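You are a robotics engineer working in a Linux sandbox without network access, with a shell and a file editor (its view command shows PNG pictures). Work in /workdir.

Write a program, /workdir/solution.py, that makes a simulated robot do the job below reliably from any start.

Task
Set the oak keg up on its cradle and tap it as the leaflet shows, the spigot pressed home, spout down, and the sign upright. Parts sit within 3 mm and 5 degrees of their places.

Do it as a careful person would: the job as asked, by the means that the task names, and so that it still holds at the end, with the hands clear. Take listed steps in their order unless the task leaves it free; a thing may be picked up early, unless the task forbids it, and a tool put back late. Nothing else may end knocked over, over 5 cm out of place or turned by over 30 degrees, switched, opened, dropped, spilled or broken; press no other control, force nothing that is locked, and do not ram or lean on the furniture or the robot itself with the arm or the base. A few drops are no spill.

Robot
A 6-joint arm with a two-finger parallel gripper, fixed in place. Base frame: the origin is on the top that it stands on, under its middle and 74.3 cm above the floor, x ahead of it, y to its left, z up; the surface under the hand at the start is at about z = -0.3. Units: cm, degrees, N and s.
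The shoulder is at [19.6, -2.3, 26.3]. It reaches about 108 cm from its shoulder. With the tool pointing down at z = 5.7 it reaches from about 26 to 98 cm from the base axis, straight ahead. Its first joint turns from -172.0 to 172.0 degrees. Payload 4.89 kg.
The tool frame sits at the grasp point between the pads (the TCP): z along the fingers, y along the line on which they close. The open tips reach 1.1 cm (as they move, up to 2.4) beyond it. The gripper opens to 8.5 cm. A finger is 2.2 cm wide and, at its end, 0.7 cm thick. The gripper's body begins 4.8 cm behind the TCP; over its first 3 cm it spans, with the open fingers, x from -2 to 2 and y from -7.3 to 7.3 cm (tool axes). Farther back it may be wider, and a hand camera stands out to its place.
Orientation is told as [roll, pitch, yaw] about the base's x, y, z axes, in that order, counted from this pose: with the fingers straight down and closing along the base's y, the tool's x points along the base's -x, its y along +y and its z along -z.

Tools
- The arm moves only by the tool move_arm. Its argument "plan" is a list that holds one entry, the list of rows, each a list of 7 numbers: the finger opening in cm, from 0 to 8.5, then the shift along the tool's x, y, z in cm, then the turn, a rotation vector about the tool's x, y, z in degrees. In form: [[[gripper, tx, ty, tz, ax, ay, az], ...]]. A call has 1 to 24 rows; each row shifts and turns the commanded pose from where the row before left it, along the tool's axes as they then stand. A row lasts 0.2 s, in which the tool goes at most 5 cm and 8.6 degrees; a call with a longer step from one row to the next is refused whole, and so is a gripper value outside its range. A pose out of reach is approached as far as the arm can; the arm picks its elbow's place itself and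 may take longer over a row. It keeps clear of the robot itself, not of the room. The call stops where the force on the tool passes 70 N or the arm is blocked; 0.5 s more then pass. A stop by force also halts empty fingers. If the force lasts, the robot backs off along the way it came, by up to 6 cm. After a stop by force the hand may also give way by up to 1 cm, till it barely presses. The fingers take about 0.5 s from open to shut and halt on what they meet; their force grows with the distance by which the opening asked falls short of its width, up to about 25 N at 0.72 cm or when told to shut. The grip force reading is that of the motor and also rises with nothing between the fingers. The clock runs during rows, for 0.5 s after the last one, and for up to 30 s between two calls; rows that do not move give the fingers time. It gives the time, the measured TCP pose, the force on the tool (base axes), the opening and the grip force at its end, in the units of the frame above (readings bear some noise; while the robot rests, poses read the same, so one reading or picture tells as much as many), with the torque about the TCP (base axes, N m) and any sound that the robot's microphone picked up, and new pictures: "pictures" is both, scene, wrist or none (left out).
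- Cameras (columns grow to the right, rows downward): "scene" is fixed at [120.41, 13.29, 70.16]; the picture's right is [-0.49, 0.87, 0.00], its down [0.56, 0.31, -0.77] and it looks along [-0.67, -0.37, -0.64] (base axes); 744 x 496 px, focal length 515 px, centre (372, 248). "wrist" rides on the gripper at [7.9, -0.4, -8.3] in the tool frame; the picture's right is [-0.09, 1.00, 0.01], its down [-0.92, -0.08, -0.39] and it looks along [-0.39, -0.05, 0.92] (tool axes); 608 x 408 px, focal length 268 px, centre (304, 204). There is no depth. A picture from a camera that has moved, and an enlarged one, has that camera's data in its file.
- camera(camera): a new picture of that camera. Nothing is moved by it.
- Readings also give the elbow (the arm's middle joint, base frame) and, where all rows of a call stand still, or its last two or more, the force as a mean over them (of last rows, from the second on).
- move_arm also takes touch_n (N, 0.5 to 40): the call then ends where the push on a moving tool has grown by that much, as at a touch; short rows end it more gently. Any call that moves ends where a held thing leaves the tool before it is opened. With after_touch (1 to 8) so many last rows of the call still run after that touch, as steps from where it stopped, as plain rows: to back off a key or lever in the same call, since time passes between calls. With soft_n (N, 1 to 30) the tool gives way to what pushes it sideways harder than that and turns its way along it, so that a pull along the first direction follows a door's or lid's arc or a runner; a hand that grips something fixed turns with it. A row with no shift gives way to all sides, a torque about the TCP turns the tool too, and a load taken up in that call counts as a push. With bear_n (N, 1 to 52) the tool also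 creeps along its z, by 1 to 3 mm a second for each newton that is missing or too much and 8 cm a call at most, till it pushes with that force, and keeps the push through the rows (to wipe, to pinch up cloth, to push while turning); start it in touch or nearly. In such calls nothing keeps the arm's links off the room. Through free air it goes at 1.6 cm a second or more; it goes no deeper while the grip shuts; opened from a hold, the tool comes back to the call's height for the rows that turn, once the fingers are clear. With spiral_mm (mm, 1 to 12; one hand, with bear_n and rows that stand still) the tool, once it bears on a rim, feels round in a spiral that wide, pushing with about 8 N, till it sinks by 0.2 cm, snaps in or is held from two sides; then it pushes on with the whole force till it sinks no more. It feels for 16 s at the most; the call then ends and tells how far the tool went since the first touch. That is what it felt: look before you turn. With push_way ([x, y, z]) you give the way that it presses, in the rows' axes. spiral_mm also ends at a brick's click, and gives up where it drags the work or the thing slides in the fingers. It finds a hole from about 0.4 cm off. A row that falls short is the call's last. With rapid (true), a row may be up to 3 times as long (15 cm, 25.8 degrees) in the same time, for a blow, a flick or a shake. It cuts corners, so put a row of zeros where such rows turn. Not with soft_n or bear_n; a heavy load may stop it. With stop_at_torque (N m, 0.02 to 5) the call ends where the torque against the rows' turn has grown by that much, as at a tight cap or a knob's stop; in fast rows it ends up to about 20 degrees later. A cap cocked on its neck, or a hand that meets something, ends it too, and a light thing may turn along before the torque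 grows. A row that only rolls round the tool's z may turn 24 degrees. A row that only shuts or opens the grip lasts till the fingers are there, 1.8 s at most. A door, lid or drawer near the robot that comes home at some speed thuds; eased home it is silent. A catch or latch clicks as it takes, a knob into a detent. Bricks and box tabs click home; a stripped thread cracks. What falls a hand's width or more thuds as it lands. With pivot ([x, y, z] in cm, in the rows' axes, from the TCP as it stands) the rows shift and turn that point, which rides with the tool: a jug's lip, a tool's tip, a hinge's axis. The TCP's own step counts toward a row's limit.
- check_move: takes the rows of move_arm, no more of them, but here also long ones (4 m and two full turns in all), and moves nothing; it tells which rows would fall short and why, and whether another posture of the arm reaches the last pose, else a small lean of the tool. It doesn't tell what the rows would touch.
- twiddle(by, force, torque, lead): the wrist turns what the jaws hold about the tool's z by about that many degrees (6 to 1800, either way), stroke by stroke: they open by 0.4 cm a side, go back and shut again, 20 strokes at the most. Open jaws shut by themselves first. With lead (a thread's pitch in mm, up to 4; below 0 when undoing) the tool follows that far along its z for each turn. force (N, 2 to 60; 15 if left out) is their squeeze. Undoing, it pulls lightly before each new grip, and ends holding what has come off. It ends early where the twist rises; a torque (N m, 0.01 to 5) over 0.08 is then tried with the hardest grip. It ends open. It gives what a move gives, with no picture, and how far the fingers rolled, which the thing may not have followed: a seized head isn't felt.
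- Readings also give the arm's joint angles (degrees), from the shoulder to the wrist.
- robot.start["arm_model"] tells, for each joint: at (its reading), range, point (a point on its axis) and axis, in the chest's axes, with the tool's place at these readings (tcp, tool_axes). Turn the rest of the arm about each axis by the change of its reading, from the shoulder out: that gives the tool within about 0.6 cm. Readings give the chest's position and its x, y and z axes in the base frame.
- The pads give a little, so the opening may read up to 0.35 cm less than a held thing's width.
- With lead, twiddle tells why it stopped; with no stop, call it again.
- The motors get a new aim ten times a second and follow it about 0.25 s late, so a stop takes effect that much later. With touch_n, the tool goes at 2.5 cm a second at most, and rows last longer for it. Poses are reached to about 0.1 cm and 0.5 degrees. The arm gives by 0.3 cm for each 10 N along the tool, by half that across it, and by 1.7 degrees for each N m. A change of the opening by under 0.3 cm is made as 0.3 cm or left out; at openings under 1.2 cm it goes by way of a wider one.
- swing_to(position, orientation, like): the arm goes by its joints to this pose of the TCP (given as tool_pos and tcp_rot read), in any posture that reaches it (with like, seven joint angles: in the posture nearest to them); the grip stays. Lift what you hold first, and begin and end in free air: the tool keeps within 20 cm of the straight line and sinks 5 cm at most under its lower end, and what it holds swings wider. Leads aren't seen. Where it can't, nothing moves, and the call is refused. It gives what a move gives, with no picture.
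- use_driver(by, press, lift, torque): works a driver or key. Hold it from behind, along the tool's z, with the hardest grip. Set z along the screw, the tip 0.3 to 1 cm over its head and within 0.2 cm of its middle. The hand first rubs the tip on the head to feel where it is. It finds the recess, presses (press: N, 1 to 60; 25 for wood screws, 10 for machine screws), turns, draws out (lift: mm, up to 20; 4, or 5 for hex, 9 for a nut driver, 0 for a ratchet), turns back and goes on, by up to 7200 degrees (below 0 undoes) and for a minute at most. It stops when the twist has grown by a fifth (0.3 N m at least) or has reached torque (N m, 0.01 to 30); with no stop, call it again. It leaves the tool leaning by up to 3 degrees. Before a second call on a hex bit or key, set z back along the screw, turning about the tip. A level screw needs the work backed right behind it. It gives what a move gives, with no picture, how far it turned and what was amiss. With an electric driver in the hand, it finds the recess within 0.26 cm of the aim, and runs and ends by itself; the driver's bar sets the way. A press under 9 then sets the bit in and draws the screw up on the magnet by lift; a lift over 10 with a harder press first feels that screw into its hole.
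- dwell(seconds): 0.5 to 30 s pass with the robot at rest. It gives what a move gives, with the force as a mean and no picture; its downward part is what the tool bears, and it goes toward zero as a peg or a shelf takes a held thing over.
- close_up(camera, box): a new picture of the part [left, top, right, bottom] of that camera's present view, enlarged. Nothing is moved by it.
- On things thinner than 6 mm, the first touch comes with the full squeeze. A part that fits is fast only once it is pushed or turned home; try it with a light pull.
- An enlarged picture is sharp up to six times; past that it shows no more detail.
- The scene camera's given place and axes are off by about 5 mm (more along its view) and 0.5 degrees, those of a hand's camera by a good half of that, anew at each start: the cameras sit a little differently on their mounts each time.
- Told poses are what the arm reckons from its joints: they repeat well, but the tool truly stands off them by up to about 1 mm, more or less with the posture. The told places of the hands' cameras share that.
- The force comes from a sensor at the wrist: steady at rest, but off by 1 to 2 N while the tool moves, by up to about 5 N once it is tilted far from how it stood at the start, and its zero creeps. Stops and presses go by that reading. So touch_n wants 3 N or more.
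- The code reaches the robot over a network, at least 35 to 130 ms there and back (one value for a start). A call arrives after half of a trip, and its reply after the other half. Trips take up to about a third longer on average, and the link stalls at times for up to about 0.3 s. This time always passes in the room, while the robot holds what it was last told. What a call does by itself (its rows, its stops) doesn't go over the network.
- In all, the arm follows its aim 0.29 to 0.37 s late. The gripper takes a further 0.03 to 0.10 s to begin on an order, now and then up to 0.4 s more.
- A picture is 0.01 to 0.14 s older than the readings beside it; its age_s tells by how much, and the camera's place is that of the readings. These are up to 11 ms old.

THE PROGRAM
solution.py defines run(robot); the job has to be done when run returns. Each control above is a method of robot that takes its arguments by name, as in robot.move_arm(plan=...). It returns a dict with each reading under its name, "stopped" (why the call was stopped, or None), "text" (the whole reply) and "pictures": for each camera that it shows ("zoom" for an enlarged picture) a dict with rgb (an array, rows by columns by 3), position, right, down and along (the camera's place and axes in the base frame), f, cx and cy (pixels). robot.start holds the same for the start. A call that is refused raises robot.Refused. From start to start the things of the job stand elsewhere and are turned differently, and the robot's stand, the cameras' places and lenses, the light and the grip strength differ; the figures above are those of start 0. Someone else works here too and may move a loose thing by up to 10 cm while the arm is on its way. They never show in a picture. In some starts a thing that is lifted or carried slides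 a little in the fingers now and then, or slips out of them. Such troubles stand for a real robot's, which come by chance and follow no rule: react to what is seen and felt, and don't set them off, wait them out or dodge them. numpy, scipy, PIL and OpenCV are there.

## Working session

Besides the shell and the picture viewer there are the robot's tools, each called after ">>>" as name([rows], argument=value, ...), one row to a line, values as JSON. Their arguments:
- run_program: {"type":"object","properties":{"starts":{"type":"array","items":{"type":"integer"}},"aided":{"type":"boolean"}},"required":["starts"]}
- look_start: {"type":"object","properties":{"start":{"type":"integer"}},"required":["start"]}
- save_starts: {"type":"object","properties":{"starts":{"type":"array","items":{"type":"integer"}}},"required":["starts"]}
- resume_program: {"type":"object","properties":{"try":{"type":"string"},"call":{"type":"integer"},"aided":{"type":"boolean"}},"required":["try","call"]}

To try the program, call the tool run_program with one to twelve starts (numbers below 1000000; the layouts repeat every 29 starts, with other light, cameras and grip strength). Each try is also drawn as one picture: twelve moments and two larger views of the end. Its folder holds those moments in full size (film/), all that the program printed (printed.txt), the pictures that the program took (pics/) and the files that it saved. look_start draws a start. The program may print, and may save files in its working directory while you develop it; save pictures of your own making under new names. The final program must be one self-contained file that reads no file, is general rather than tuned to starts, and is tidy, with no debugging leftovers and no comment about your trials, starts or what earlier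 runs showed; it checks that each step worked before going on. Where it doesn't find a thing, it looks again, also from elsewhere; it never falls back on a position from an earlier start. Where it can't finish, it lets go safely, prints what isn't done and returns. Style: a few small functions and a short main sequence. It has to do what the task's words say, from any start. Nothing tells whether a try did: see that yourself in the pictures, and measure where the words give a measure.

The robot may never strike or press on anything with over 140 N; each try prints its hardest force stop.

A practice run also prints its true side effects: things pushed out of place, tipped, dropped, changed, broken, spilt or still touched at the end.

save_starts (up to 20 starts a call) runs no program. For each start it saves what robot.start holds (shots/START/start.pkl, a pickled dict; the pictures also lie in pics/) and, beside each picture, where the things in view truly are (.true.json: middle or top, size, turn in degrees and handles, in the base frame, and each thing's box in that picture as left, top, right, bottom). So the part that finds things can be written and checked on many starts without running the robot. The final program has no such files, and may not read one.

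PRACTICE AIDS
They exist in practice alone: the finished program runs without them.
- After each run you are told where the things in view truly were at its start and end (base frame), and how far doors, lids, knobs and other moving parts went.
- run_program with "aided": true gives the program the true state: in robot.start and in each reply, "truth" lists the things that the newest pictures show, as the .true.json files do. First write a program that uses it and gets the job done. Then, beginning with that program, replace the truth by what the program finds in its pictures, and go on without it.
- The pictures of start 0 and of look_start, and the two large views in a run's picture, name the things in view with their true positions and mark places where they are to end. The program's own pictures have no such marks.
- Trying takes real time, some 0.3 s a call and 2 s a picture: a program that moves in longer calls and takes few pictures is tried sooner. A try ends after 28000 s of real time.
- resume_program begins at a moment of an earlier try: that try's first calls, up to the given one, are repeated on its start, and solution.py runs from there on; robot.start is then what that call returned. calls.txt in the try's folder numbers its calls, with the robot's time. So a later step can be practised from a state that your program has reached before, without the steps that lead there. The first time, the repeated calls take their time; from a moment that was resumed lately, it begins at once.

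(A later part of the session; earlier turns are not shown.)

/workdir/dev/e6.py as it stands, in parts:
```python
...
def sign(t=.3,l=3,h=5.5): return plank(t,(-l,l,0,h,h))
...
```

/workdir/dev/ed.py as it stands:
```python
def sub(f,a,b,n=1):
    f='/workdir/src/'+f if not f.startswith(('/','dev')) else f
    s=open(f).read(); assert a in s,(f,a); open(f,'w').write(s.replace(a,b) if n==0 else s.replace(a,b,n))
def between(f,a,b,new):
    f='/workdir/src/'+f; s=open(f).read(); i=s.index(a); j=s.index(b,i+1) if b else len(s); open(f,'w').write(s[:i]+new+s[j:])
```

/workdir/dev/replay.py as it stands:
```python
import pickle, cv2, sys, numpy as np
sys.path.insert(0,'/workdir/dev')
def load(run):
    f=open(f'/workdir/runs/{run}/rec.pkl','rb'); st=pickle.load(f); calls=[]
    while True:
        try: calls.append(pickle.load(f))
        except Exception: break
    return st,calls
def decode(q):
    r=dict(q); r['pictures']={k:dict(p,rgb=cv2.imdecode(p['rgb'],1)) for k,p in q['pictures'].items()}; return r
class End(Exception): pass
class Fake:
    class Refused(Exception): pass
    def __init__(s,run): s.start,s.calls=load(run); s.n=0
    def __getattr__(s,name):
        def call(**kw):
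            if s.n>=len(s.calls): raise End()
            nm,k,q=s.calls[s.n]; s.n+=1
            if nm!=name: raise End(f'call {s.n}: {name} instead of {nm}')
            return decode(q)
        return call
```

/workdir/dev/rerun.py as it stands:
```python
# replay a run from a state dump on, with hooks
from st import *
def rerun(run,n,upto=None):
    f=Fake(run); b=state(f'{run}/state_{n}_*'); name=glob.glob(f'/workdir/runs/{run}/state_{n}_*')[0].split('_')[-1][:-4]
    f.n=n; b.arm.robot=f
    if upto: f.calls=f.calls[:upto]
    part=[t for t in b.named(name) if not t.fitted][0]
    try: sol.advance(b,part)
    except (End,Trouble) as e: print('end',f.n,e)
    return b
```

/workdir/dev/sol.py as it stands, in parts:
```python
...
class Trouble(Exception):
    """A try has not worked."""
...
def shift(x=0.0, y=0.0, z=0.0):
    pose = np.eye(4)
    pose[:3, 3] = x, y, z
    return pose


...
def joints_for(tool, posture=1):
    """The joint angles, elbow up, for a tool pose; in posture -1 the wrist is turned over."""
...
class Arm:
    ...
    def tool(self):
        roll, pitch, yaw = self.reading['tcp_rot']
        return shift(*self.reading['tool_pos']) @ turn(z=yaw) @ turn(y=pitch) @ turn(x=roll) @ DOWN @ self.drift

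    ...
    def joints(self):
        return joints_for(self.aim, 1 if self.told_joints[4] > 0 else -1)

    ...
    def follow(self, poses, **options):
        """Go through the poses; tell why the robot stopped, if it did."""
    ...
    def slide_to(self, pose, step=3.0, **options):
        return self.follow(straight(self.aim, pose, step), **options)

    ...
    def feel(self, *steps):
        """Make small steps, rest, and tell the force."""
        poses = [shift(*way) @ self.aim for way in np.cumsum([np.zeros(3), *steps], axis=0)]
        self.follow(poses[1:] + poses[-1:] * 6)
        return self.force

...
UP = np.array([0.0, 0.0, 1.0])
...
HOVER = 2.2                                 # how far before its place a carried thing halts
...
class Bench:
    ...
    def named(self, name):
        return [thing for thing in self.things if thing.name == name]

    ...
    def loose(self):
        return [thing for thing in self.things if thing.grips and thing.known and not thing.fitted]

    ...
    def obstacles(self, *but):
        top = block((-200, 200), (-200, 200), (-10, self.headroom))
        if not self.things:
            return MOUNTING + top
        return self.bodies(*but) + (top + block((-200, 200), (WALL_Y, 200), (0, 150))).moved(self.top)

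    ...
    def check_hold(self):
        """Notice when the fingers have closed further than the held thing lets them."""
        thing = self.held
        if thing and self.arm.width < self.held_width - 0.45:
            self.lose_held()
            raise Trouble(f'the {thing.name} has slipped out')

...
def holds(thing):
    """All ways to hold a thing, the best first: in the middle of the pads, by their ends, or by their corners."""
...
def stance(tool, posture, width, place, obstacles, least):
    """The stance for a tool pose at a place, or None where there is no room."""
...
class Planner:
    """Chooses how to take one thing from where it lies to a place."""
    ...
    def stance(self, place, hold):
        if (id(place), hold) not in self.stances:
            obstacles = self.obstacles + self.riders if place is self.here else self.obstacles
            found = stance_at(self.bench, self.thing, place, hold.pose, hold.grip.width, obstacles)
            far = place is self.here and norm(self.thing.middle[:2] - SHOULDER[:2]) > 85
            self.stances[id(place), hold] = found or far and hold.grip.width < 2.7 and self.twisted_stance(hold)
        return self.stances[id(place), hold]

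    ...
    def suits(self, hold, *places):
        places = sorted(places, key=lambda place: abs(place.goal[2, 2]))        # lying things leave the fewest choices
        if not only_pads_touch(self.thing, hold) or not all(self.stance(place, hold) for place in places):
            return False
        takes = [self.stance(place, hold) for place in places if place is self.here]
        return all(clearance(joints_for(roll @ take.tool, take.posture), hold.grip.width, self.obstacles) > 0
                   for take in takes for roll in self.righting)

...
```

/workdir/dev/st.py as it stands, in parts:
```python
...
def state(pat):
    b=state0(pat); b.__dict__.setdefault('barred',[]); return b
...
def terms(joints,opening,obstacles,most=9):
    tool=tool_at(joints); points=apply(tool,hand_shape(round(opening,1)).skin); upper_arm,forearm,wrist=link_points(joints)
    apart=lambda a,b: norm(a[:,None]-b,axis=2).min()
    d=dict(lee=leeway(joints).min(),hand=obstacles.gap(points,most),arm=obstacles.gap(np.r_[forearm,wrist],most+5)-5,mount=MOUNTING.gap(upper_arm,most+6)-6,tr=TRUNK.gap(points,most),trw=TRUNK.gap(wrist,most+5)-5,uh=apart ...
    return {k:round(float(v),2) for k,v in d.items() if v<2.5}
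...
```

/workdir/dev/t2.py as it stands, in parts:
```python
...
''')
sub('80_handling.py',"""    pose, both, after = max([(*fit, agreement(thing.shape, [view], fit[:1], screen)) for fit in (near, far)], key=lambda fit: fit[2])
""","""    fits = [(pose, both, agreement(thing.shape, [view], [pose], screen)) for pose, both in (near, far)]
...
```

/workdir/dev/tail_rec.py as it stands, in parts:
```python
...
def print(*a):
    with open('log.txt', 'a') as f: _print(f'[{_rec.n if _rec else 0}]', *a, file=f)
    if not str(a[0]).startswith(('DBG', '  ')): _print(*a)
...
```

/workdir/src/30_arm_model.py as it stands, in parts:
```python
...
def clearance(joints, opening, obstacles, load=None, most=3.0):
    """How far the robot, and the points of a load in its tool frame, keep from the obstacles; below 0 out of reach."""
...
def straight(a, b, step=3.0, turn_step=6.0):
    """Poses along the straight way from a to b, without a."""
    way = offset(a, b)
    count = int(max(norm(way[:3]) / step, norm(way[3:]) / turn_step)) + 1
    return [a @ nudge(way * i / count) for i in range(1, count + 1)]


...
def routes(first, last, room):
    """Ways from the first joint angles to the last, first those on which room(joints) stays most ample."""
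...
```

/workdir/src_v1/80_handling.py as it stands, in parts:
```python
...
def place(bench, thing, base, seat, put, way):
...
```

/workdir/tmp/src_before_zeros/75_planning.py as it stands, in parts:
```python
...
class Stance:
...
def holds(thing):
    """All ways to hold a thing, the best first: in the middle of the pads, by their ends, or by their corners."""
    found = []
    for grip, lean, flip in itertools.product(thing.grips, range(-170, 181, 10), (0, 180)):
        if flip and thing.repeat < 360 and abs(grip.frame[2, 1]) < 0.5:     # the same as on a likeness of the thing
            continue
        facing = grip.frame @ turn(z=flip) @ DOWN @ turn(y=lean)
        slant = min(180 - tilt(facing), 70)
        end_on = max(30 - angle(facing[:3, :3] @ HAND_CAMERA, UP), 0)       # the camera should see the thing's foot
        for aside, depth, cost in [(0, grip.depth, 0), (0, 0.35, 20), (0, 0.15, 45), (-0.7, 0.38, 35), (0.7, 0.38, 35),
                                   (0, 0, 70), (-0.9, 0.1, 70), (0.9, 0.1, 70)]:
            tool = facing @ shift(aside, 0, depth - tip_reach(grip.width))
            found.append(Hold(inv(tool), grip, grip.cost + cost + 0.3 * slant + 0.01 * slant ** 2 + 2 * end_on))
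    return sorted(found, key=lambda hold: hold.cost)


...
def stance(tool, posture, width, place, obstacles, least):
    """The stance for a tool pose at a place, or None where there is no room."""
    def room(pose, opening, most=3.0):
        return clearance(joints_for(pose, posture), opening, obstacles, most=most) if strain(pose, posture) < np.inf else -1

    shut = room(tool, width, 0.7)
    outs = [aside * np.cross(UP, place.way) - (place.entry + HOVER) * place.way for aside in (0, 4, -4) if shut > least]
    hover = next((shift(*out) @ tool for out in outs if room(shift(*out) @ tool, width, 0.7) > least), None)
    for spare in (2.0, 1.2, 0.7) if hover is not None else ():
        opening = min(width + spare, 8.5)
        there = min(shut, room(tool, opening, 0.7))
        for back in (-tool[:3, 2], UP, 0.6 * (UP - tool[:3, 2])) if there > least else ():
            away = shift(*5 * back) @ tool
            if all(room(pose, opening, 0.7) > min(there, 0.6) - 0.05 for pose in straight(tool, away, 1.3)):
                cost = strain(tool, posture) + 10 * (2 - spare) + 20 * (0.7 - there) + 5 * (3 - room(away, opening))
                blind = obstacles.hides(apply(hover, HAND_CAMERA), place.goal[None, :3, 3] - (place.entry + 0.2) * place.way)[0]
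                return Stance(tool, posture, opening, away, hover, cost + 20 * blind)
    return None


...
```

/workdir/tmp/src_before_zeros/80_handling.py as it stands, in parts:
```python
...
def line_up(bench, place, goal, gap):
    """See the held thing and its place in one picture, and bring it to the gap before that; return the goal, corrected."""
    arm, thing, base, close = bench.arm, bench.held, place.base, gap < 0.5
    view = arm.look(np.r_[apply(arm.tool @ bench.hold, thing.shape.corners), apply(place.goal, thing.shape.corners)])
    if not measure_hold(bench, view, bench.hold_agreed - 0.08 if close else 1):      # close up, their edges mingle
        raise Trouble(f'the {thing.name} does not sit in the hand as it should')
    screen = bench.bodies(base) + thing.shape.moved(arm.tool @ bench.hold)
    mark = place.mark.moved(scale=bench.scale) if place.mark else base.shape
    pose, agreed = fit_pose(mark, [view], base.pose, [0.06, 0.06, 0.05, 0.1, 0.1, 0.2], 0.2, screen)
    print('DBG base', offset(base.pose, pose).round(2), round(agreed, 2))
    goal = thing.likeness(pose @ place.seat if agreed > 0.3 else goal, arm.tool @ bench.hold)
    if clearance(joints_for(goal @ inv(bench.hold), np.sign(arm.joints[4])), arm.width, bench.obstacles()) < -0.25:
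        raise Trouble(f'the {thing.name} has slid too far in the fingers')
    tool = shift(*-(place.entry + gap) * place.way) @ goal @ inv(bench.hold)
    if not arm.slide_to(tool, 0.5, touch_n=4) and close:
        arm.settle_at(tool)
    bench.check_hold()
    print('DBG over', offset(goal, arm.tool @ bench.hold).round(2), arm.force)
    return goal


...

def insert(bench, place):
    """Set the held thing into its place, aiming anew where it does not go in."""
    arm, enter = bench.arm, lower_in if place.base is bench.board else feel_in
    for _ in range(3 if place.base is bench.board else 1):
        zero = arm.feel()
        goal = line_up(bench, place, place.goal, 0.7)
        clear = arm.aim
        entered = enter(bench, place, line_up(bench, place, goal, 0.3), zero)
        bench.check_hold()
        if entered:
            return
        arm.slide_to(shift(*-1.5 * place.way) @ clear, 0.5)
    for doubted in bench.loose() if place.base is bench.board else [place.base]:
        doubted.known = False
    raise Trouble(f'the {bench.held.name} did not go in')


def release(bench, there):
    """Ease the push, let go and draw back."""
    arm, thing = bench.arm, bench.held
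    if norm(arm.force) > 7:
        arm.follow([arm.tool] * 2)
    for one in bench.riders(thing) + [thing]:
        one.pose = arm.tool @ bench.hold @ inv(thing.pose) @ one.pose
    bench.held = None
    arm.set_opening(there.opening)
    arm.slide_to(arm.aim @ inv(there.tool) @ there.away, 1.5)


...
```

```bash
cd /workdir && cat > tmp/c1.py <<'E'
from st import *
import sol
for pat in ['065_start2908/state_368*','065_start5025/state_448*','065_start2906/state_395*','065_start5023/state_446*']:
    b=state(pat); sp=b.named('spigot')[0]; P=Planner(b,sp); pl=sp.place
    print(pat,b.scale)
    rows=[]
    for h in holds(sp):
        if h.cost<110 and P.suits(h,P.here,pl):
            s=P.stance(pl,h); t=P.stance(P.here,h)
            lu=shift(*-(pl.entry+0.7)*pl.way)@s.tool
            j=joints_for(lu,s.posture)
            rows.append((round(h.cost+s.cost+t.cost),round(h.cost),round(s.cost),s.posture,s.tool[:3,3].round(1),s.tool[:3,2].round(2),s.tool[:3,0].round(1),(s.hover-s.tool)[:3,3].round(1),terms(j,2.4,P.obstacles),'end',terms(joints_for(s.tool,s.posture),2.4,P.obstacles)))
    for r in sorted(rows,key=lambda r:r[0])[:9]: print('  ',*r)
E
T=500 ./P tmp/c1.py | cut -c1-260; grep -n "spigot" src/20_kit.py
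```

```text
065_start2908/state_368* 0.986315973763069
   70 0 66 -1 [24.3 -8.9  9.8] [ 0.  0. -1.] [-1.  -0.1 -0. ] [-3.6 -4.4 -0. ] {'tr': 2.11, 'uh': 0.6, 'uw': 1.32} end {'hand': 1.11}
   86 20 66 -1 [24.3 -8.9 10. ] [ 0.  0. -1.] [-1.  -0.1 -0. ] [-3.6 -4.4 -0. ] {'tr': 2.11, 'uh': 0.57, 'uw': 1.41} end {'hand': 1.11}
   102 35 67 -1 [23.6 -9.  10. ] [ 0.  0. -1.] [-1.  -0.1 -0. ] [-3.6 -4.4 -0. ] {'tr': 1.77, 'uh': -0.27, 'uw': 0.76} end {'hand': 1.81}
   112 35 76 -1 [25.  -8.9 10. ] [ 0.  0. -1.] [-1.  -0.1 -0. ] [-3.6 -4.4 -0. ] {'tr': 2.48, 'uh': 1.42, 'uw': 2.03} end {'hand': 0.41}
   112 45 67 -1 [24.3 -8.9 10.2] [ 0.  0. -1.] [-1.  -0.1 -0. ] [-3.6 -4.4 -0. ] {'tr': 2.11, 'uh': 0.54, 'uw': 1.48} end {'hand': 1.11}
   119 39 80 -1 [24.  -9.  10.1] [-0.17 -0.01 -0.99] [-1.  -0.1  0.2] [-4.1 -0.4 -0. ] {'hand': 1.63} end {'hand': 0.47}
   138 70 68 -1 [24.3 -8.9 10.4] [ 0.  0. -1.] [-1.  -0.1 -0. ] [-3.6 -4.4 -0. ] {'tr': 2.11, 'uh': 0.52, 'uw': 1.54} end {'hand': 1.11}
   140 70 70 -1 [23.4 -9.  10.3] [ 0.  0. -1.] [-1.  -0.1 -0. ] [-3.6 -4.4 -0. ] {'tr': 1.71, 'uh': -0.56, 'uw': 0.69} end {'hand': 2.01, 'uh': 2.37}
   153 70 83 -1 [25.2 -8.8 10.3] [ 0.  0. -1.] [-1.  -0.1 -0. ] [-3.6 -4.4 -0. ] {'uh': 1.62, 'uw': 2.31} end {'hand': 0.21}
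065_start5025/state_448* 0.985468239127952
   71 0 66 -1 [24.3 -9.1  9.7] [ 0. -0. -1.] [-1.  -0.1 -0. ] [-3.6 -4.4 -0. ] {'tr': 2.16, 'uh': 0.64, 'uw': 1.26} end {'hand': 1.09}
   86 20 66 -1 [24.3 -9.1  9.9] [ 0. -0. -1.] [-1.  -0.1 -0. ] [-3.6 -4.4 -0. ] {'tr': 2.16, 'uh': 0.59, 'uw': 1.35} end {'hand': 1.09}
   101 35 66 -1 [23.6 -9.2  9.9] [ 0. -0. -1.] [-1.  -0.1 -0. ] [-3.6 -4.4 -0. ] {'tr': 1.85, 'uh': -0.26, 'uw': 0.7} end {'hand': 1.79}
   112 35 76 -1 [24.9 -9.   9.9] [ 0. -0. -1.] [-1.  -0.1 -0. ] [-3.6 -4.4 -0. ] {'uh': 1.44, 'uw': 1.96} end {'hand': 0.39}
   112 45 67 -1 [24.3 -9.1 10.1] [ 0. -0. -1.] [-1.  -0.1 -0. ] [-3.6 -4.4 -0. ] {'tr': 2.16, 'uh': 0.56, 'uw': 1.42} end {'hand': 1.09}
   122 39 82 -1 [23.9 -9.1 10. ] [-0.17 -0.02 -0.99] [-1.  -0.1  0.2] [-4.1 -0.4 -0. ] {'hand': 1.63} end {'hand': 0.45}
   137 70 67 -1 [24.3 -9.1 10.2] [ 0. -0. -1.] [-1.  -0.1 -0. ] [-3.6 -4.4 -0. ] {'tr': 2.16, 'uh': 0.54, 'uw': 1.47} end {'hand': 1.09}
   139 70 69 -1 [23.4 -9.2 10.1] [ 0. -0. -1.] [-1.  -0.1 -0. ] [-3.6 -4.4 -0. ] {'tr': 1.79, 'uh': -0.53, 'uw': 0.62} end {'hand': 1.99, 'uh': 2.39}
   152 70 82 -1 [25.1 -9.  10.2] [ 0. -0. -1.] [-1.  -0.1 -0. ] [-3.6 -4.4 -0. ] {'uh': 1.64, 'uw': 2.24} end {'hand': 0.19}
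065_start2906/state_395* 0.9542732310464533
   72 0 67 -1 [ 24.  -15.3   9.2] [-0. -0. -1.] [-1. -0.  0.] [-4.  -0.1  0. ] {} end {'hand': 0.98}
   72 4 63 -1 [ 23.7 -15.3   9.1] [ 0.17  0.   -0.99] [-1.  -0.  -0.2] [-4.  -4.1  0. ] {'arm': -0.2, 'uh': 1.32, 'uw': 1.79} end {'hand': 1.67}
   76 4 66 -1 [ 23.7 -15.3   9.1] [ 0.17  0.   -0.99] [1.  0.  0.2] [-4.  -4.1  0. ] {'arm': -0.2, 'uh': 1.41, 'uw': 1.79} end {'hand': 0.78}
   88 20 68 -1 [ 24.  -15.3   9.4] [-0. -0. -1.] [-1. -0.  0.] [-4.  -0.1  0. ] {} end {'hand': 0.98}
   88 24 63 -1 [ 23.7 -15.3   9.4] [ 0.17  0.   -0.99] [-1.  -0.  -0.2] [-4.  -4.1  0. ] {'arm': -0.26, 'uh': 1.27, 'uw': 1.82} end {'hand': 1.71}
   92 24 67 -1 [ 23.7 -15.3   9.4] [ 0.17  0.   -0.99] [1.  0.  0.2] [-4.  -4.1  0. ] {'arm': -0.26, 'uh': 1.39, 'uw': 1.82} end {'hand': 1.0}
   100 35 64 -1 [ 23.3 -15.3   9.4] [-0. -0. -1.] [-1. -0.  0.] [-4.  -0.1  0. ] {} end {'hand': 1.68}
   105 39 65 -1 [ 24.4 -15.3   9.5] [ 0.17  0.   -0.99] [1.  0.  0.2] [-4.  -4.1  0. ] {'hand': 2.18, 'arm': 0.82, 'uh': 1.92, 'uw': 2.31} end {'hand': 1.01}
   105 39 65 -1 [ 24.4 -15.3   9.5] [ 0.17  0.   -0.99] [-1.  -0.  -0.2] [-4.  -4.1  0. ] {'arm': 0.82, 'uh': 1.93, 'uw': 2.31} end {'hand': 1.02}
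065_start5023/state_446* 0.9566513998850286
   73 0 67 -1 [ 24.1 -15.2   9.2] [-0.  0. -1.] [-1. -0.  0.] [-4.  -0.1  0. ] {} end {'hand': 1.0}
   74 4 63 -1 [ 23.8 -15.2   9.1] [ 0.17  0.01 -0.98] [-1.  -0.  -0.2] [-4.  -4.1  0. ] {'arm': -0.2, 'uh': 1.31, 'uw': 1.78} end {'hand': 1.69}
   78 4 67 -1 [ 23.8 -15.2   9.1] [ 0.17  0.01 -0.98] [1.  0.  0.2] [-4.  -4.1  0. ] {'arm': -0.2, 'uh': 1.4, 'uw': 1.78} end {'hand': 0.8}
   90 20 68 -1 [ 24.1 -15.2   9.4] [-0.  0. -1.] [-1. -0.  0.] [-4.  -0.1  0. ] {} end {'hand': 1.0}
   90 24 63 -1 [ 23.7 -15.2   9.3] [ 0.17  0.01 -0.98] [-1.  -0.  -0.2] [-4.  -4.1  0. ] {'arm': -0.25, 'uh': 1.26, 'uw': 1.82} end {'hand': 1.73}
   94 24 67 -1 [ 23.7 -15.2   9.3] [ 0.17  0.01 -0.98] [1.  0.  0.2] [-4.  -4.1  0. ] {'arm': -0.25, 'uh': 1.37, 'uw': 1.82} end {'hand': 0.98}
   101 35 65 -1 [ 23.4 -15.2   9.3] [-0.  0. -1.] [-1. -0.  0.] [-4.  -0.1  0. ] {} end {'hand': 1.7}
   106 39 65 -1 [ 24.4 -15.2   9.4] [ 0.17  0.01 -0.98] [1.  0.  0.2] [-4.  -4.1  0. ] {'hand': 2.21, 'arm': 0.82, 'uh': 1.91, 'uw': 2.3} end {'hand': 1.0}
   106 39 65 -1 [ 24.4 -15.2   9.4] [ 0.17  0.01 -0.98] [-1.  -0.  -0.2] [-4.  -4.1  0. ] {'arm': 0.82, 'uh': 1.92, 'uw': 2.3} end {'hand': 1.03}
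68:    'spigot': Kind(
```

```bash
cd /workdir && cat > tmp/c1.py <<'E'
from st import *
for run,a,z in (('065_start2906',400,412),('065_start2906',434,452),('065_start5023',452,468)):
  start,calls=load(run); print(run)
  for n in range(a,z):
    nm,kw,r=calls[n-1]
    if nm=='check_move': print(n,nm,str(r.get('text'))[:400]); continue
    if nm!='move_arm': continue
    print(n,len(kw['plan'][0]),{k:v for k,v in kw.items() if k!='plan'},r['time_s'],r.get('tool_pos'),r['tcp_rot'],r.get('joint angles'),r['width'],r['stopped'], [l for l in r['text'].split('\n') if 'short' in l or 'reach' in l])
E
./P tmp/c1.py | cut -c1-300; ./L 065_start2906 | awk '/==== spigot/{f=1} f' | head -32
```

```text
065_start2906
401 10 {'touch_n': 5} 621.6 [46.22, -31.63, 5.19] [0.0, 3.3, 0.5] [-52.1, 29.0, 0.0, 120.5, 147.5, 92.6, -52.6] 4.37 None []
402 1 {} 622.7 [46.22, -31.63, 5.2] [0.0, 3.3, 0.7] [-52.1, 29.0, 0.0, 120.5, 147.6, 92.6, -52.7] 2.27 None []
403 5 {} 624.4 [46.19, -31.62, 8.38] [0.0, 3.3, 0.7] [-52.1, 24.8, 0.0, 119.9, 142.8, 92.6, -52.7] 2.27 None []
406 check_move would fall short: row 14, 15 (row 14: the arm can't take that pose from this posture; short by 4.1 cm and 5.0 degrees; another posture of the arm reaches the last pose)
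407 check_move every row is in reach
408 9 {} 654.6 [46.16, -31.81, 8.96] [0.1, 3.7, 1.1] [-52.2, 24.2, 0.0, 119.3, 141.3, 92.9, -53.2] 2.27 None []
409 check_move every row is in reach
410 6 {} 656.5 [46.16, -31.81, 8.96] [0.1, 3.7, 1.1] [-52.2, 24.2, 0.0, 119.3, 141.3, 92.9, -53.2] 2.27 None []
065_start2906
434 10 {'touch_n': 5} 685.8 [46.06, -31.81, 5.3] [-0.1, 4.3, -179.0] [-55.4, 27.9, 0.0, 124.7, 154.9, 86.4, 123.6] 4.28 None []
435 1 {} 686.9 [46.05, -31.77, 5.31] [0.0, 4.3, -179.0] [-55.4, 27.9, 0.0, 124.7, 155.0, 86.4, 123.7] 2.32 None []
436 5 {} 688.5 [46.04, -31.74, 8.51] [-0.1, 4.3, -179.0] [-55.4, 23.4, 0.0, 124.2, 149.9, 86.4, 123.7] 2.32 None []
439 check_move would fall short: row 18 (row 18: the arm can't take that pose from this posture; short by 3.4 cm and 9.0 degrees; another posture of the arm reaches the last pose)
440 check_move every row is in reach
441 24 {} 712.4 [52.43, -37.83, 63.16] [69.4, -20.9, -77.7] [-76.1, -5.4, 0.0, 97.9, 117.3, 21.2, 4.3] 2.27 None []
442 15 {} 716.0 [42.53, -19.46, 97.87] [-130.8, -66.3, 141.8] [-89.0, -22.8, 0.0, 82.5, 98.3, -19.6, -68.1] 2.27 None []
443 check_move every row is in reach
444 24 {} 721.8 [24.17, -48.28, 81.84] [118.2, 36.4, -149.5] [-90.5, -18.7, 0.0, 85.7, -0.1, -77.6, -44.9] 2.27 None []
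445 24 {} 727.3 [19.33, -25.12, 10.76] [9.5, 7.1, 178.3] [-98.2, 9.4, 0.0, 136.0, -25.9, -82.0, -95.3] 2.27 None []
446 6 {} 729.1 [19.8, -19.3, 9.21] [1.4, 7.4, -178.9] [-98.7, 11.8, 0.0, 140.4, -27.6, -82.5, -99.6] 2.27 None []
447 check_move every row is in reach
448 6 {} 731.0 [19.8, -19.3, 9.21] [1.4, 7.4, -178.9] [-98.7, 11.8, 0.0, 140.5, -27.6, -82.5, -99.6] 2.27 None []
451 9 {'touch_n': 4} 733.7 [21.29, -15.23, 9.22] [1.2, 7.5, -178.9] [-95.1, 8.3, 0.0, 145.2, -26.1, -82.5, -96.0] 2.27 None []
065_start5023
452 10 {'touch_n': 5} 716.9 [46.25, -31.76, 5.19] [0.0, 3.1, 0.5] [-52.2, 29.1, 0.0, 120.4, 147.6, 92.5, -52.7] 4.35 None []
453 1 {} 718.7 [46.25, -31.75, 5.18] [0.0, 3.1, 0.5] [-52.2, 29.1, 0.0, 120.4, 147.6, 92.5, -52.7] 2.28 None []
454 5 {} 720.5 [46.26, -31.75, 8.42] [0.0, 3.1, 0.5] [-52.2, 24.8, 0.0, 119.8, 142.8, 92.5, -52.7] 2.28 None []
457 check_move would fall short: row 14, 15 (row 14: the arm can't take that pose from this posture; short by 3.8 cm and 5.0 degrees; another posture of the arm reaches the last pose)
458 check_move every row is in reach
459 24 {} 750.6 [50.28, -45.92, 63.2] [89.5, 5.5, -82.2] [-82.2, 3.7, 0.0, 94.5, 99.7, 0.5, 7.0] 2.28 None []
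460 4 {} 752.3 [44.99, -44.77, 78.82] [110.8, 18.7, -76.2] [-86.4, -0.8, 0.0, 90.5, 98.9, -20.0, 29.7] 2.28 None []
461 check_move every row is in reach
462 24 {} 764.1 [20.22, -64.62, 36.86] [-93.7, 36.3, 2.5] [-91.6, 10.2, 0.0, 114.8, 38.0, -83.8, 54.0] 2.28 None []
463 21 {} 769.0 [20.0, -15.28, 9.12] [0.2, -0.1, 1.0] [-87.9, 10.6, 0.0, 142.0, -27.7, -89.9, 91.1] 2.28 None []
464 check_move every row is in reach
465 6 {} 771.0 [20.0, -15.28, 9.12] [0.2, -0.1, 1.0] [-87.9, 10.6, 0.0, 142.0, -27.7, -89.9, 91.1] 2.28 None []
[395] ==== spigot [-21.88 27.84 2.98]
[399] neighbour peg 0.85
[400] before spigot [-0.04 -0.01 0.02 0.09 0.08 -0.02] 0.94 lean 3 cost 15 5
[402] grip 2.27 2.29 [-0.8 0.16 0.3] None
[405] hold [-0.06 0.03 0.02 0.34 -0.08 -0.4] 0.73 0.8 0.88
[406] there is no way to put the spigot there
[412] hold [0.03 -0.02 0.02 -0.1 0.12 0.2] 0.86 0.79 0.86
[412] base [0. 0. 0. 0. 0. -0.] 0.0
[413] over [0. -0.19 2.34 -0.07 0.19 0.17] [-0.7 0.4 0.]
[414] base [0. 0. 0. 0. 0. -0.] 0.0
[418] over [0. -0.15 1.92 0.23 -0.41 0.18] [-0.6 0.1 0.1]
[419] down [0.02 -0.06 1.38 0.13 -0.41 0.18] [-1. -0.2 -0.5]
[420] down [0.01 0.05 0.06 0.13 -0.41 0.18] [-0.4 -0.1 0.3]
[428] seen spigot [0.06 0.05 -0. -2.64 0.4 0.13] 0.96
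[428] inspected spigot [0.07 0.1 0.05 -2.51 -0.01 0.3]
[428] ==== spigot [-21.95 27.94 5.5]
[432] neighbour peg 0.81
[433] before spigot [-0.02 -0.07 0.06 0.21 -0.01 -0.02] 0.92 lean 4 cost 19 4
[435] grip 2.32 2.29 [-1.33 0.18 -0.25] None
[438] hold [0.01 -0.06 0. 2.14 1.31 0.04] 0.79 0.81 0.91
[450] hold [0.01 -0.03 -0.03 -0.11 -0.08 0.01] 0.86 0.84 0.87
[450] base [0. -0. -0. 0. 0. -0.] 0.29
[451] over [-0.01 -2.55 -0.02 -0.03 0.02 0.27] [-1.4 -0.5 -0.5]
[453] hold [0. 0.03 0. -0.01 0.1 -0.02] 0.71 0.73 0.72
[453] base [0. 0. 0. 0. 0. 0.] 0.0
[455] over [-0.06 -2.14 0.04 -0.24 -0.17 0.21] [-1.6 -0.2 -0.6]
[456] step [0.05 -1.9 0.03] [-0.3 -0.6 -0.4] 
[457] step [0.01 -1.76 0.04] [-0.3 -0.3 -0.3] 
[458] step [0. -1.53 0.05] [-0.2 -0.1 0.1] 
[459] step [0. -1.31 0.04] [0.2 -0.8 0.4] 
[460] step [-0.04 -1.1 0.05] [-0. -0.5 -0.] 
[461] step [-0.01 -0.88 0.04] [-0.1 -0.5 -0.] 
```

```bash
cd /workdir && cat > tmp/e.py <<'E'
from ed import *
sub('75_planning.py',"itertools.product(thing.grips, range(-170, 181, 10), (0, 180))","itertools.product(thing.grips, (*range(-170, 181, 10), -5, 5), (0, 180))")
sub('75_planning.py','''    shut = room(tool, width, 0.7)
    outs = [aside * np.cross(UP, place.way) - (place.entry + HOVER) * place.way for aside in (0, 4, -4) if shut > least]
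    hover = next((shift(*out) @ tool for out in outs if room(shift(*out) @ tool, width, 0.7) > least), None)
''','''    shut = room(tool, width, 0.7)
    before = room(place.before(0.7) @ tool, width, 1.2) if shut > least else shut
    outs = [shift(*aside * np.cross(UP, place.way)) @ place.before(HOVER) @ tool for aside in (0, 4, -4) if before > least]
    hover = next((out for out in outs if room(out, width, 0.7) > least), None)
''')
sub('75_planning.py',"cost + 20 * blind)","cost + 20 * blind + 40 * (1.2 - before))")
E
./P tmp/e.py; grep -n "class Place" -A32 src/20_kit.py
```

```text
144:class Place:
145-    """Where a thing goes: its seat on a base, how far it enters there, with what push and along which way."""
146-    base: Thing
147-    seat: np.ndarray
148-    entry: float = 0
149-    push: float = 0
150-    inward: tuple = (0, 0, -1)
151-    mark: Shape = None      # what to aim by, where the base's own edges are hidden
152-
153-    @property
154-    def goal(self):
155-        return self.base.pose @ self.seat
156-
157-    @property
158-    def way(self):
159-        return self.base.pose[:3, :3] @ self.inward
160-
161-    def miss(self, thing):
162-        """How far the thing is short of this place or, where it can slide, off along it; how far in all; by what angle."""
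163-        goal = thing.likeness(self.goal, thing.pose)
164-        off = apply(goal - thing.pose, thing.shape.middle)
165-        return off @ self.way if self.push else abs(off @ goal[:3, 1]), norm(off), norm(offset(goal, thing.pose)[3:])
166-
167-
```

```bash
cd /workdir && cat > tmp/e.py <<'E'
from ed import *
sub('20_kit.py','''    def miss(self, thing):''','''    def before(self, gap, aside=0.0):
        """The shift from the goal back to that gap before the opening."""
        return shift(*aside * np.cross([0, 0, 1], self.way) - (self.entry + gap) * self.way)

    def miss(self, thing):''')
between('75_planning.py','    before = room(','    for spare in','''    asides = (0, 4, -4) if shut > least and room(place.before(0.7) @ tool, width, 0.7) > least - 0.1 else ()
    aside = next((aside for aside in asides if room(place.before(HOVER, aside) @ tool, width, 0.7) > least), None)
''')
sub('75_planning.py',"if hover is not None else ():","if aside is not None else ():")
sub('75_planning.py','''        opening = min(width + spare, 8.5)
''','''        opening, hover = min(width + spare, 8.5), place.before(HOVER, aside) @ tool
''')
sub('75_planning.py',"cost + 20 * blind + 40 * (1.2 - before))","cost + 20 * blind + 6 * abs(aside))")
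sub('75_planning.py',"place.goal[None, :3, 3] - (place.entry + 0.2) * place.way)[0]","(place.before(0.2) @ place.goal)[None, :3, 3])[0]")
sub('80_handling.py','''    if clearance(joints_for(goal @ inv(bench.hold), np.sign(arm.joints[4])), arm.width, bench.obstacles()) < -0.25:
        raise Trouble(f'the {thing.name} has slid too far in the fingers')
    tool = shift(*-(place.entry + gap) * place.way) @ goal @ inv(bench.hold)
''','''    tool = place.before(gap) @ goal @ inv(bench.hold)
    for pose in tool, goal @ inv(bench.hold):
        if clearance(joints_for(pose, np.sign(arm.joints[4])), arm.width, bench.obstacles()) < -0.25:
            raise Trouble(f'the {thing.name} has slid too far in the fingers')
''')
between('80_handling.py','def insert(','def release','''def insert(bench, place):
    """Set the held thing into its place, aiming anew where it does not go in."""
    arm, enter = bench.arm, lower_in if place.base is bench.board else feel_in
    hover = arm.aim
    for _ in range(3 if place.base is bench.board else 1):
        zero = arm.feel()
        goal = line_up(bench, place, place.goal, 0.7)
        clear = arm.aim
        entered = enter(bench, place, line_up(bench, place, goal, 0.3), zero)
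        bench.check_hold()
        if entered:
            return
        arm.follow(straight(arm.aim, clear, 0.5) + straight(clear, hover, 0.5))
    for doubted in bench.loose() if place.base is bench.board else [place.base]:
        doubted.known = False
    raise Trouble(f'the {bench.held.name} did not go in')


''')
E
./P tmp/e.py; ./build.sh; cat dev/plan_all.py dev/bench_routes.py
```

```text
import sol, util, sys, time
from sol import *
NM={'cradle rail':'rail','cradle saddle':'saddle','small oak keg':'keg','spigot handle':'handle','wooden bung':'bung','vent peg':'peg','copper drip dish':'dish','chalk sign':'sign','wooden spigot':'spigot'}
def from_truth(s):
    T=util.truth(s); S=[t for t in T if 'wooden spigot' in t['name']][0]; R=[t for t in T if 'rail' in t['name']][0]; sc=R['size'][0]/17.02; z=R['foot_top_z'][0]
    b=Bench.__new__(Bench); b.scale=sc; b.held=None; b.headroom=0; b.barred=[]
    sp=shift(*S['centre'][:2],z+4*sc)@turn(z=S['yaw'])@shift(y=-2.25*sc)
    rack=sp@shift(5.5*sc,0,-4*sc); B=rack@shift(-22,-11.1,1.6*sc)
    b.things=[Thing('board',sc,B),Thing('rack',sc,rack),Thing('stand',sc,B@shift(38.6,9.05,-1.6*sc)),Thing('chock',sc,B@shift(-25,-1,-1.6*sc)),Thing('spigot',sc,sp),Thing('keg',sc,B@shift(-25,-1,5.05*sc))]
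    for t in T:
        n=NM.get(t['name'])
        if 'leaf' in t['name']: b.things.append(Thing('leaflet',t['size'][0]/41.8,shift(*t['centre'][:2],z)@turn(z=t['yaw'])@shift(y=-t['size'][1]/2)))
        elif n not in('keg','spigot'): b.things.append(Thing(n,sc,shift(*t['centre'][:2],t['foot_top_z'][0])@turn(z=t['yaw'])))
    return b
if __name__=='__main__':
  for s in map(int,sys.argv[1:]):
    b=from_truth(s); out=[]
    for name,base,seat,entry,*how in STEPS:
        place=Place(b.named(base)[0],scaled(seat,b.scale),entry*b.scale,*how)
        L=[o for o in b.named(name) if not o.fitted]
        if not L: b.things.append(Thing(name,b.scale,place.goal)); b.things[-1].place=place; b.things[-1].fitted=True; continue
        th=L[0]; t=time.time(); P=Planner(b,th); h=P.shared_hold(P.here,place)
        out.append(f"{name}:"+(f"{h.cost:.0f}/{P.stance(P.here,h).cost:.0f}/{P.stance(place,h).cost:.0f}" +('F' if min(P.stance(place,h).posture,P.stance(P.here,h).posture)<0 else '')+('T' if norm(offset(th.likeness(th.pose,P.stance(P.here,h).tool@h.pose),P.stance(P.here,h).tool@h.pose)[3:])>5 and th.repeat else '')+(f'L{180-tilt(P.stance(P.here,h).tool):.0f}' if h.cost>30 else '') if h else 'NONE')+(f'({time.time()-t:.0f}s)' if time.time()-t>4 else ''))
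        th.pose=place.goal; th.place=place; th.fitted=True
    print(s,' '.join(out),flush=True)
from rerun import *
import time, io, contextlib
new=sol.routes; ns=dict(vars(sol)); src=open('/workdir/tmp/30_old.py').read(); exec(src[src.index('def routes'):].replace('yield out','global LAST; LAST=(ample,detour); yield out'),ns); old=ns['routes']
out=[]
def hook(a,b,room):
    ns['LAST']=None; t=time.time(); w=next(old(a,b,room),None); t=time.time()-t
    if ns['LAST']!=(2.5,None):
        u=time.time(); g=new(a,b,room); v=next(g,None); u=time.time()-u
        out.append(f"{'T' if a[4]*b[4]<0 else ''}{ns['LAST'] and ns['LAST'][0]}{'d' if ns['LAST'] and ns['LAST'][1] else ''},{w and len(w)},{t:.0f}s>{v and g.gi_frame.f_locals['ample']},{v and len(v)},{u:.0f}s")
    return old(a,b,room)
sol.routes=hook
for run in sys.argv[1:]:
    out.clear()
    for f in sorted(glob.glob(f'/workdir/runs/{run}/state_*')):
        with contextlib.redirect_stdout(io.StringIO()):
            try: rerun(run,int(f.split('_')[-2]))
            except Exception as e: pass
    print(run,*out,flush=True)
```

```bash
cd /workdir && cat > tmp/e.py <<'E'
from ed import *
between('80_handling.py','def insert(','def release','''def enter(bench, place):
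    """Aim the held thing and set it into its place; tell whether it went in, and else draw it back."""
    arm, entered = bench.arm, False
    zero, way_back = arm.feel(), [arm.aim]
    try:
        goal = line_up(bench, place, place.goal, 0.7)
        way_back.insert(0, arm.aim)
        entered = (lower_in if place.base is bench.board else feel_in)(bench, place, line_up(bench, place, goal, 0.3), zero)
        bench.check_hold()
    finally:
        for pose in way_back if bench.held and not entered else ():
            arm.slide_to(pose, 0.5)
    return entered


def insert(bench, place):
    """Set the held thing into its place, on the board with up to three tries."""
    on_board = place.base is bench.board
    if not any(enter(bench, place) for _ in range(3 if on_board else 1)):
        for doubted in bench.loose() if on_board else [place.base]:
            doubted.known = False
        raise Trouble(f'the {bench.held.name} did not go in')


''')
E
./P tmp/e.py; ./build.sh; ls shots | tr '\n' ' ' | cut -c1-600; mkdir -p tmp/old && cat tmp/src_before_zeros/*.py > tmp/old/sol.py; cat P
```

```text
0 1 10 11 12 13 14 15 16 17 18 19 2 2047 2900 2901 2902 2903 2904 2905 2906 2907 2908 2909 2910 2911 2912 2913 2914 2915 2916 2917 2918 2919 2920 2921 2922 2923 2924 2925 2926 2927 2928 2930 2932 2935 2937 2940 2946 2950 2954 2956 2959 2961 2964 2966 2969 2975 2979 2983 2985 2988 2990 2993 2995 2998 3 3004 3008 3012 3014 3022 3024 3033 3037 39 4 47 5 6 7 8 9 
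#!/bin/bash
OMP_NUM_THREADS=1 PYTHONPATH=$PYTHONPATH:/workdir/dev exec timeout ${T:-560} python3 "$@"
```

```bash
cd /workdir && cp dev/plan_all.py tmp/old/ && (T=570 ./P tmp/old/plan_all.py $(seq 2900 2928) > tmp/pa_old.txt 2>&1 & T=570 ./P dev/plan_all.py $(seq 2900 2928) > tmp/pa_new.txt 2>&1; wait); python3 - <<'E'
import re
for a,b in zip(open('/workdir/tmp/pa_old.txt'),open('/workdir/tmp/pa_new.txt')):
    a,b=[re.sub(r'\(\d+s\)','',x).split() for x in (a,b)]
    print(a[0],*[f'{x}>{y.split(":")[1]}' for x,y in zip(a,b) if x!=y])
E
```

```text
2900
2901 handle:9/0/6>7/0/7
2902
2903 sign:0/11/8>2/10/8
2904 sign:4/3/9>2/5/7
2905
2906
2907 sign:4/0/5>2/2/7
2908 spigot:0/2/66F>2/4/78F
2909 dish:4/0/12>2/1/10
2910 rail:4/0/0>2/0/0 peg:4/2/12>2/5/10
2911
2912 peg:0/4/8>2/0/10 sign:4/0/6>2/2/6
2913
2914
2915 saddle:4/0/0>2/7/0 sign:4/0/4>2/5/5
2916 handle:5/8/8>7/6/8 peg:4/0/12>2/4/10
2917 rail:4/4/0>2/9/0
2918
2919 rail:4/6/0>2/11/0 sign:4/0/5>2/4/7
2920
2921 dish:4/0/12>2/1/11
2922 sign:4/0/10>2/3/7
2923 saddle:4/8/0>2/12/0
2924
2925
2926
2927 rail:4/4/0>2/10/0 dish:4/0/12>2/0/11
2928
```

```bash
cd /workdir && T=500 ./P tmp/c1.py >/dev/null; cat > tmp/c6.py <<'E'
from rerun import *
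import time
for pat in ['065_start2908/state_368*','065_start2906/state_395*']:
    b=state(pat); sp=b.named('spigot')[0]; P=Planner(b,sp); pl=sp.place
    print(pat,b.scale)
    rows=[]
    for h in holds(sp):
        if h.cost<30 and P.suits(h,P.here,pl):
            s=P.stance(pl,h); t=P.stance(P.here,h)
            rows.append((round(h.cost+s.cost+t.cost),h,s,t))
    for c,h,s,t in sorted(rows,key=lambda r:r[0])[:4]:
        b.held,b.hold=sp,h.pose; b.arm.reading['width']=2.3
        t0=time.time(); g=routes(joints_for(t.hover,t.posture),joints_for(s.hover,s.posture),b.room()); found=[]
        for w in g:
            found.append((g.gi_frame.f_locals['ample'],len(w),round(time.time()-t0)))
            if len(found)>=5: break
        print('  ',c,s.tool[:3,2].round(2),s.tool[:3,0].round(1),(s.hover-s.tool)[:3,3].round(1),joints_for(t.hover).round(),joints_for(s.hover,-1).round(),round(b.room()(joints_for(s.hover,-1)),2),found,round(time.time()-t0),flush=True)
        b.held=None
E
T=560 ./P tmp/c6.py
```

```text
065_start2908/state_368* 0.986315973763069
   86 [-0.08 -0.01 -1.  ] [-1.  -0.1  0.1] [-4.1 -0.4 -0. ] [-42.  23. 122. 139.  96. -48.] [-74.   7. 146. -28. -95. 100.] 1.32 [] 20
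   94 [ 0.  0. -1.] [-1.  -0.1 -0. ] [-3.6 -4.4 -0. ] [-44.  21. 125. 144.  92. -50.] [-85.   8. 143. -29. -90.  89.] 1.34 [(0.5, 68, 19), (0.5, 62, 19), (0.5, 64, 19), (0.5, 66, 19), (0.5, 64, 20)] 20
   102 [-0.08 -0.01 -1.  ] [-1.  -0.1  0.1] [-4.1 -0.4 -0. ] [-42.  22. 122. 139.  96. -48.] [-74.   7. 145. -29. -95. 100.] 1.34 [] 20
   110 [ 0.  0. -1.] [-1.  -0.1 -0. ] [-3.6 -4.4 -0. ] [-44.  21. 125. 144.  92. -50.] [-85.   8. 143. -29. -90.  89.] 1.34 [(0.5, 68, 19), (0.5, 62, 19), (0.5, 64, 19), (0.5, 66, 19), (0.5, 64, 20)] 20
065_start2906/state_395* 0.9542732310464533
   70 [ 0.08  0.   -1.  ] [-1.  -0.  -0.1] [-4.  -0.1  0. ] [-54.  24. 123. 148.  89. -55.] [-96.   9. 145. -27. -85.  83.] 0.97 [(0.5, 66, 17), (0.5, 67, 22), (0.5, 82, 24), (0.5, 71, 24), (0.5, 86, 24)] 24
   72 [-0. -0. -1.] [-1. -0.  0.] [-4.  -0.1  0. ] [-52.  25. 120. 143.  93. -53.] [-87.  10. 142. -28. -90.  92.] 1.34 [(0.5, 82, 23), (0.5, 70, 23)] 26
   86 [ 0.08  0.   -1.  ] [-1.  -0.  -0.1] [-4.  -0.1  0. ] [-54.  24. 123. 148.  89. -55.] [-96.   8. 145. -28. -85.  83.] 0.94 [(0.5, 66, 17), (0.5, 67, 22), (0.5, 82, 24), (0.5, 71, 24), (0.5, 86, 24)] 24
   88 [-0. -0. -1.] [-1. -0.  0.] [-4.  -0.1  0. ] [-52.  25. 120. 143.  93. -53.] [-87.  10. 142. -28. -90.  92.] 1.34 [(0.5, 82, 23), (0.5, 70, 23)] 26
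```

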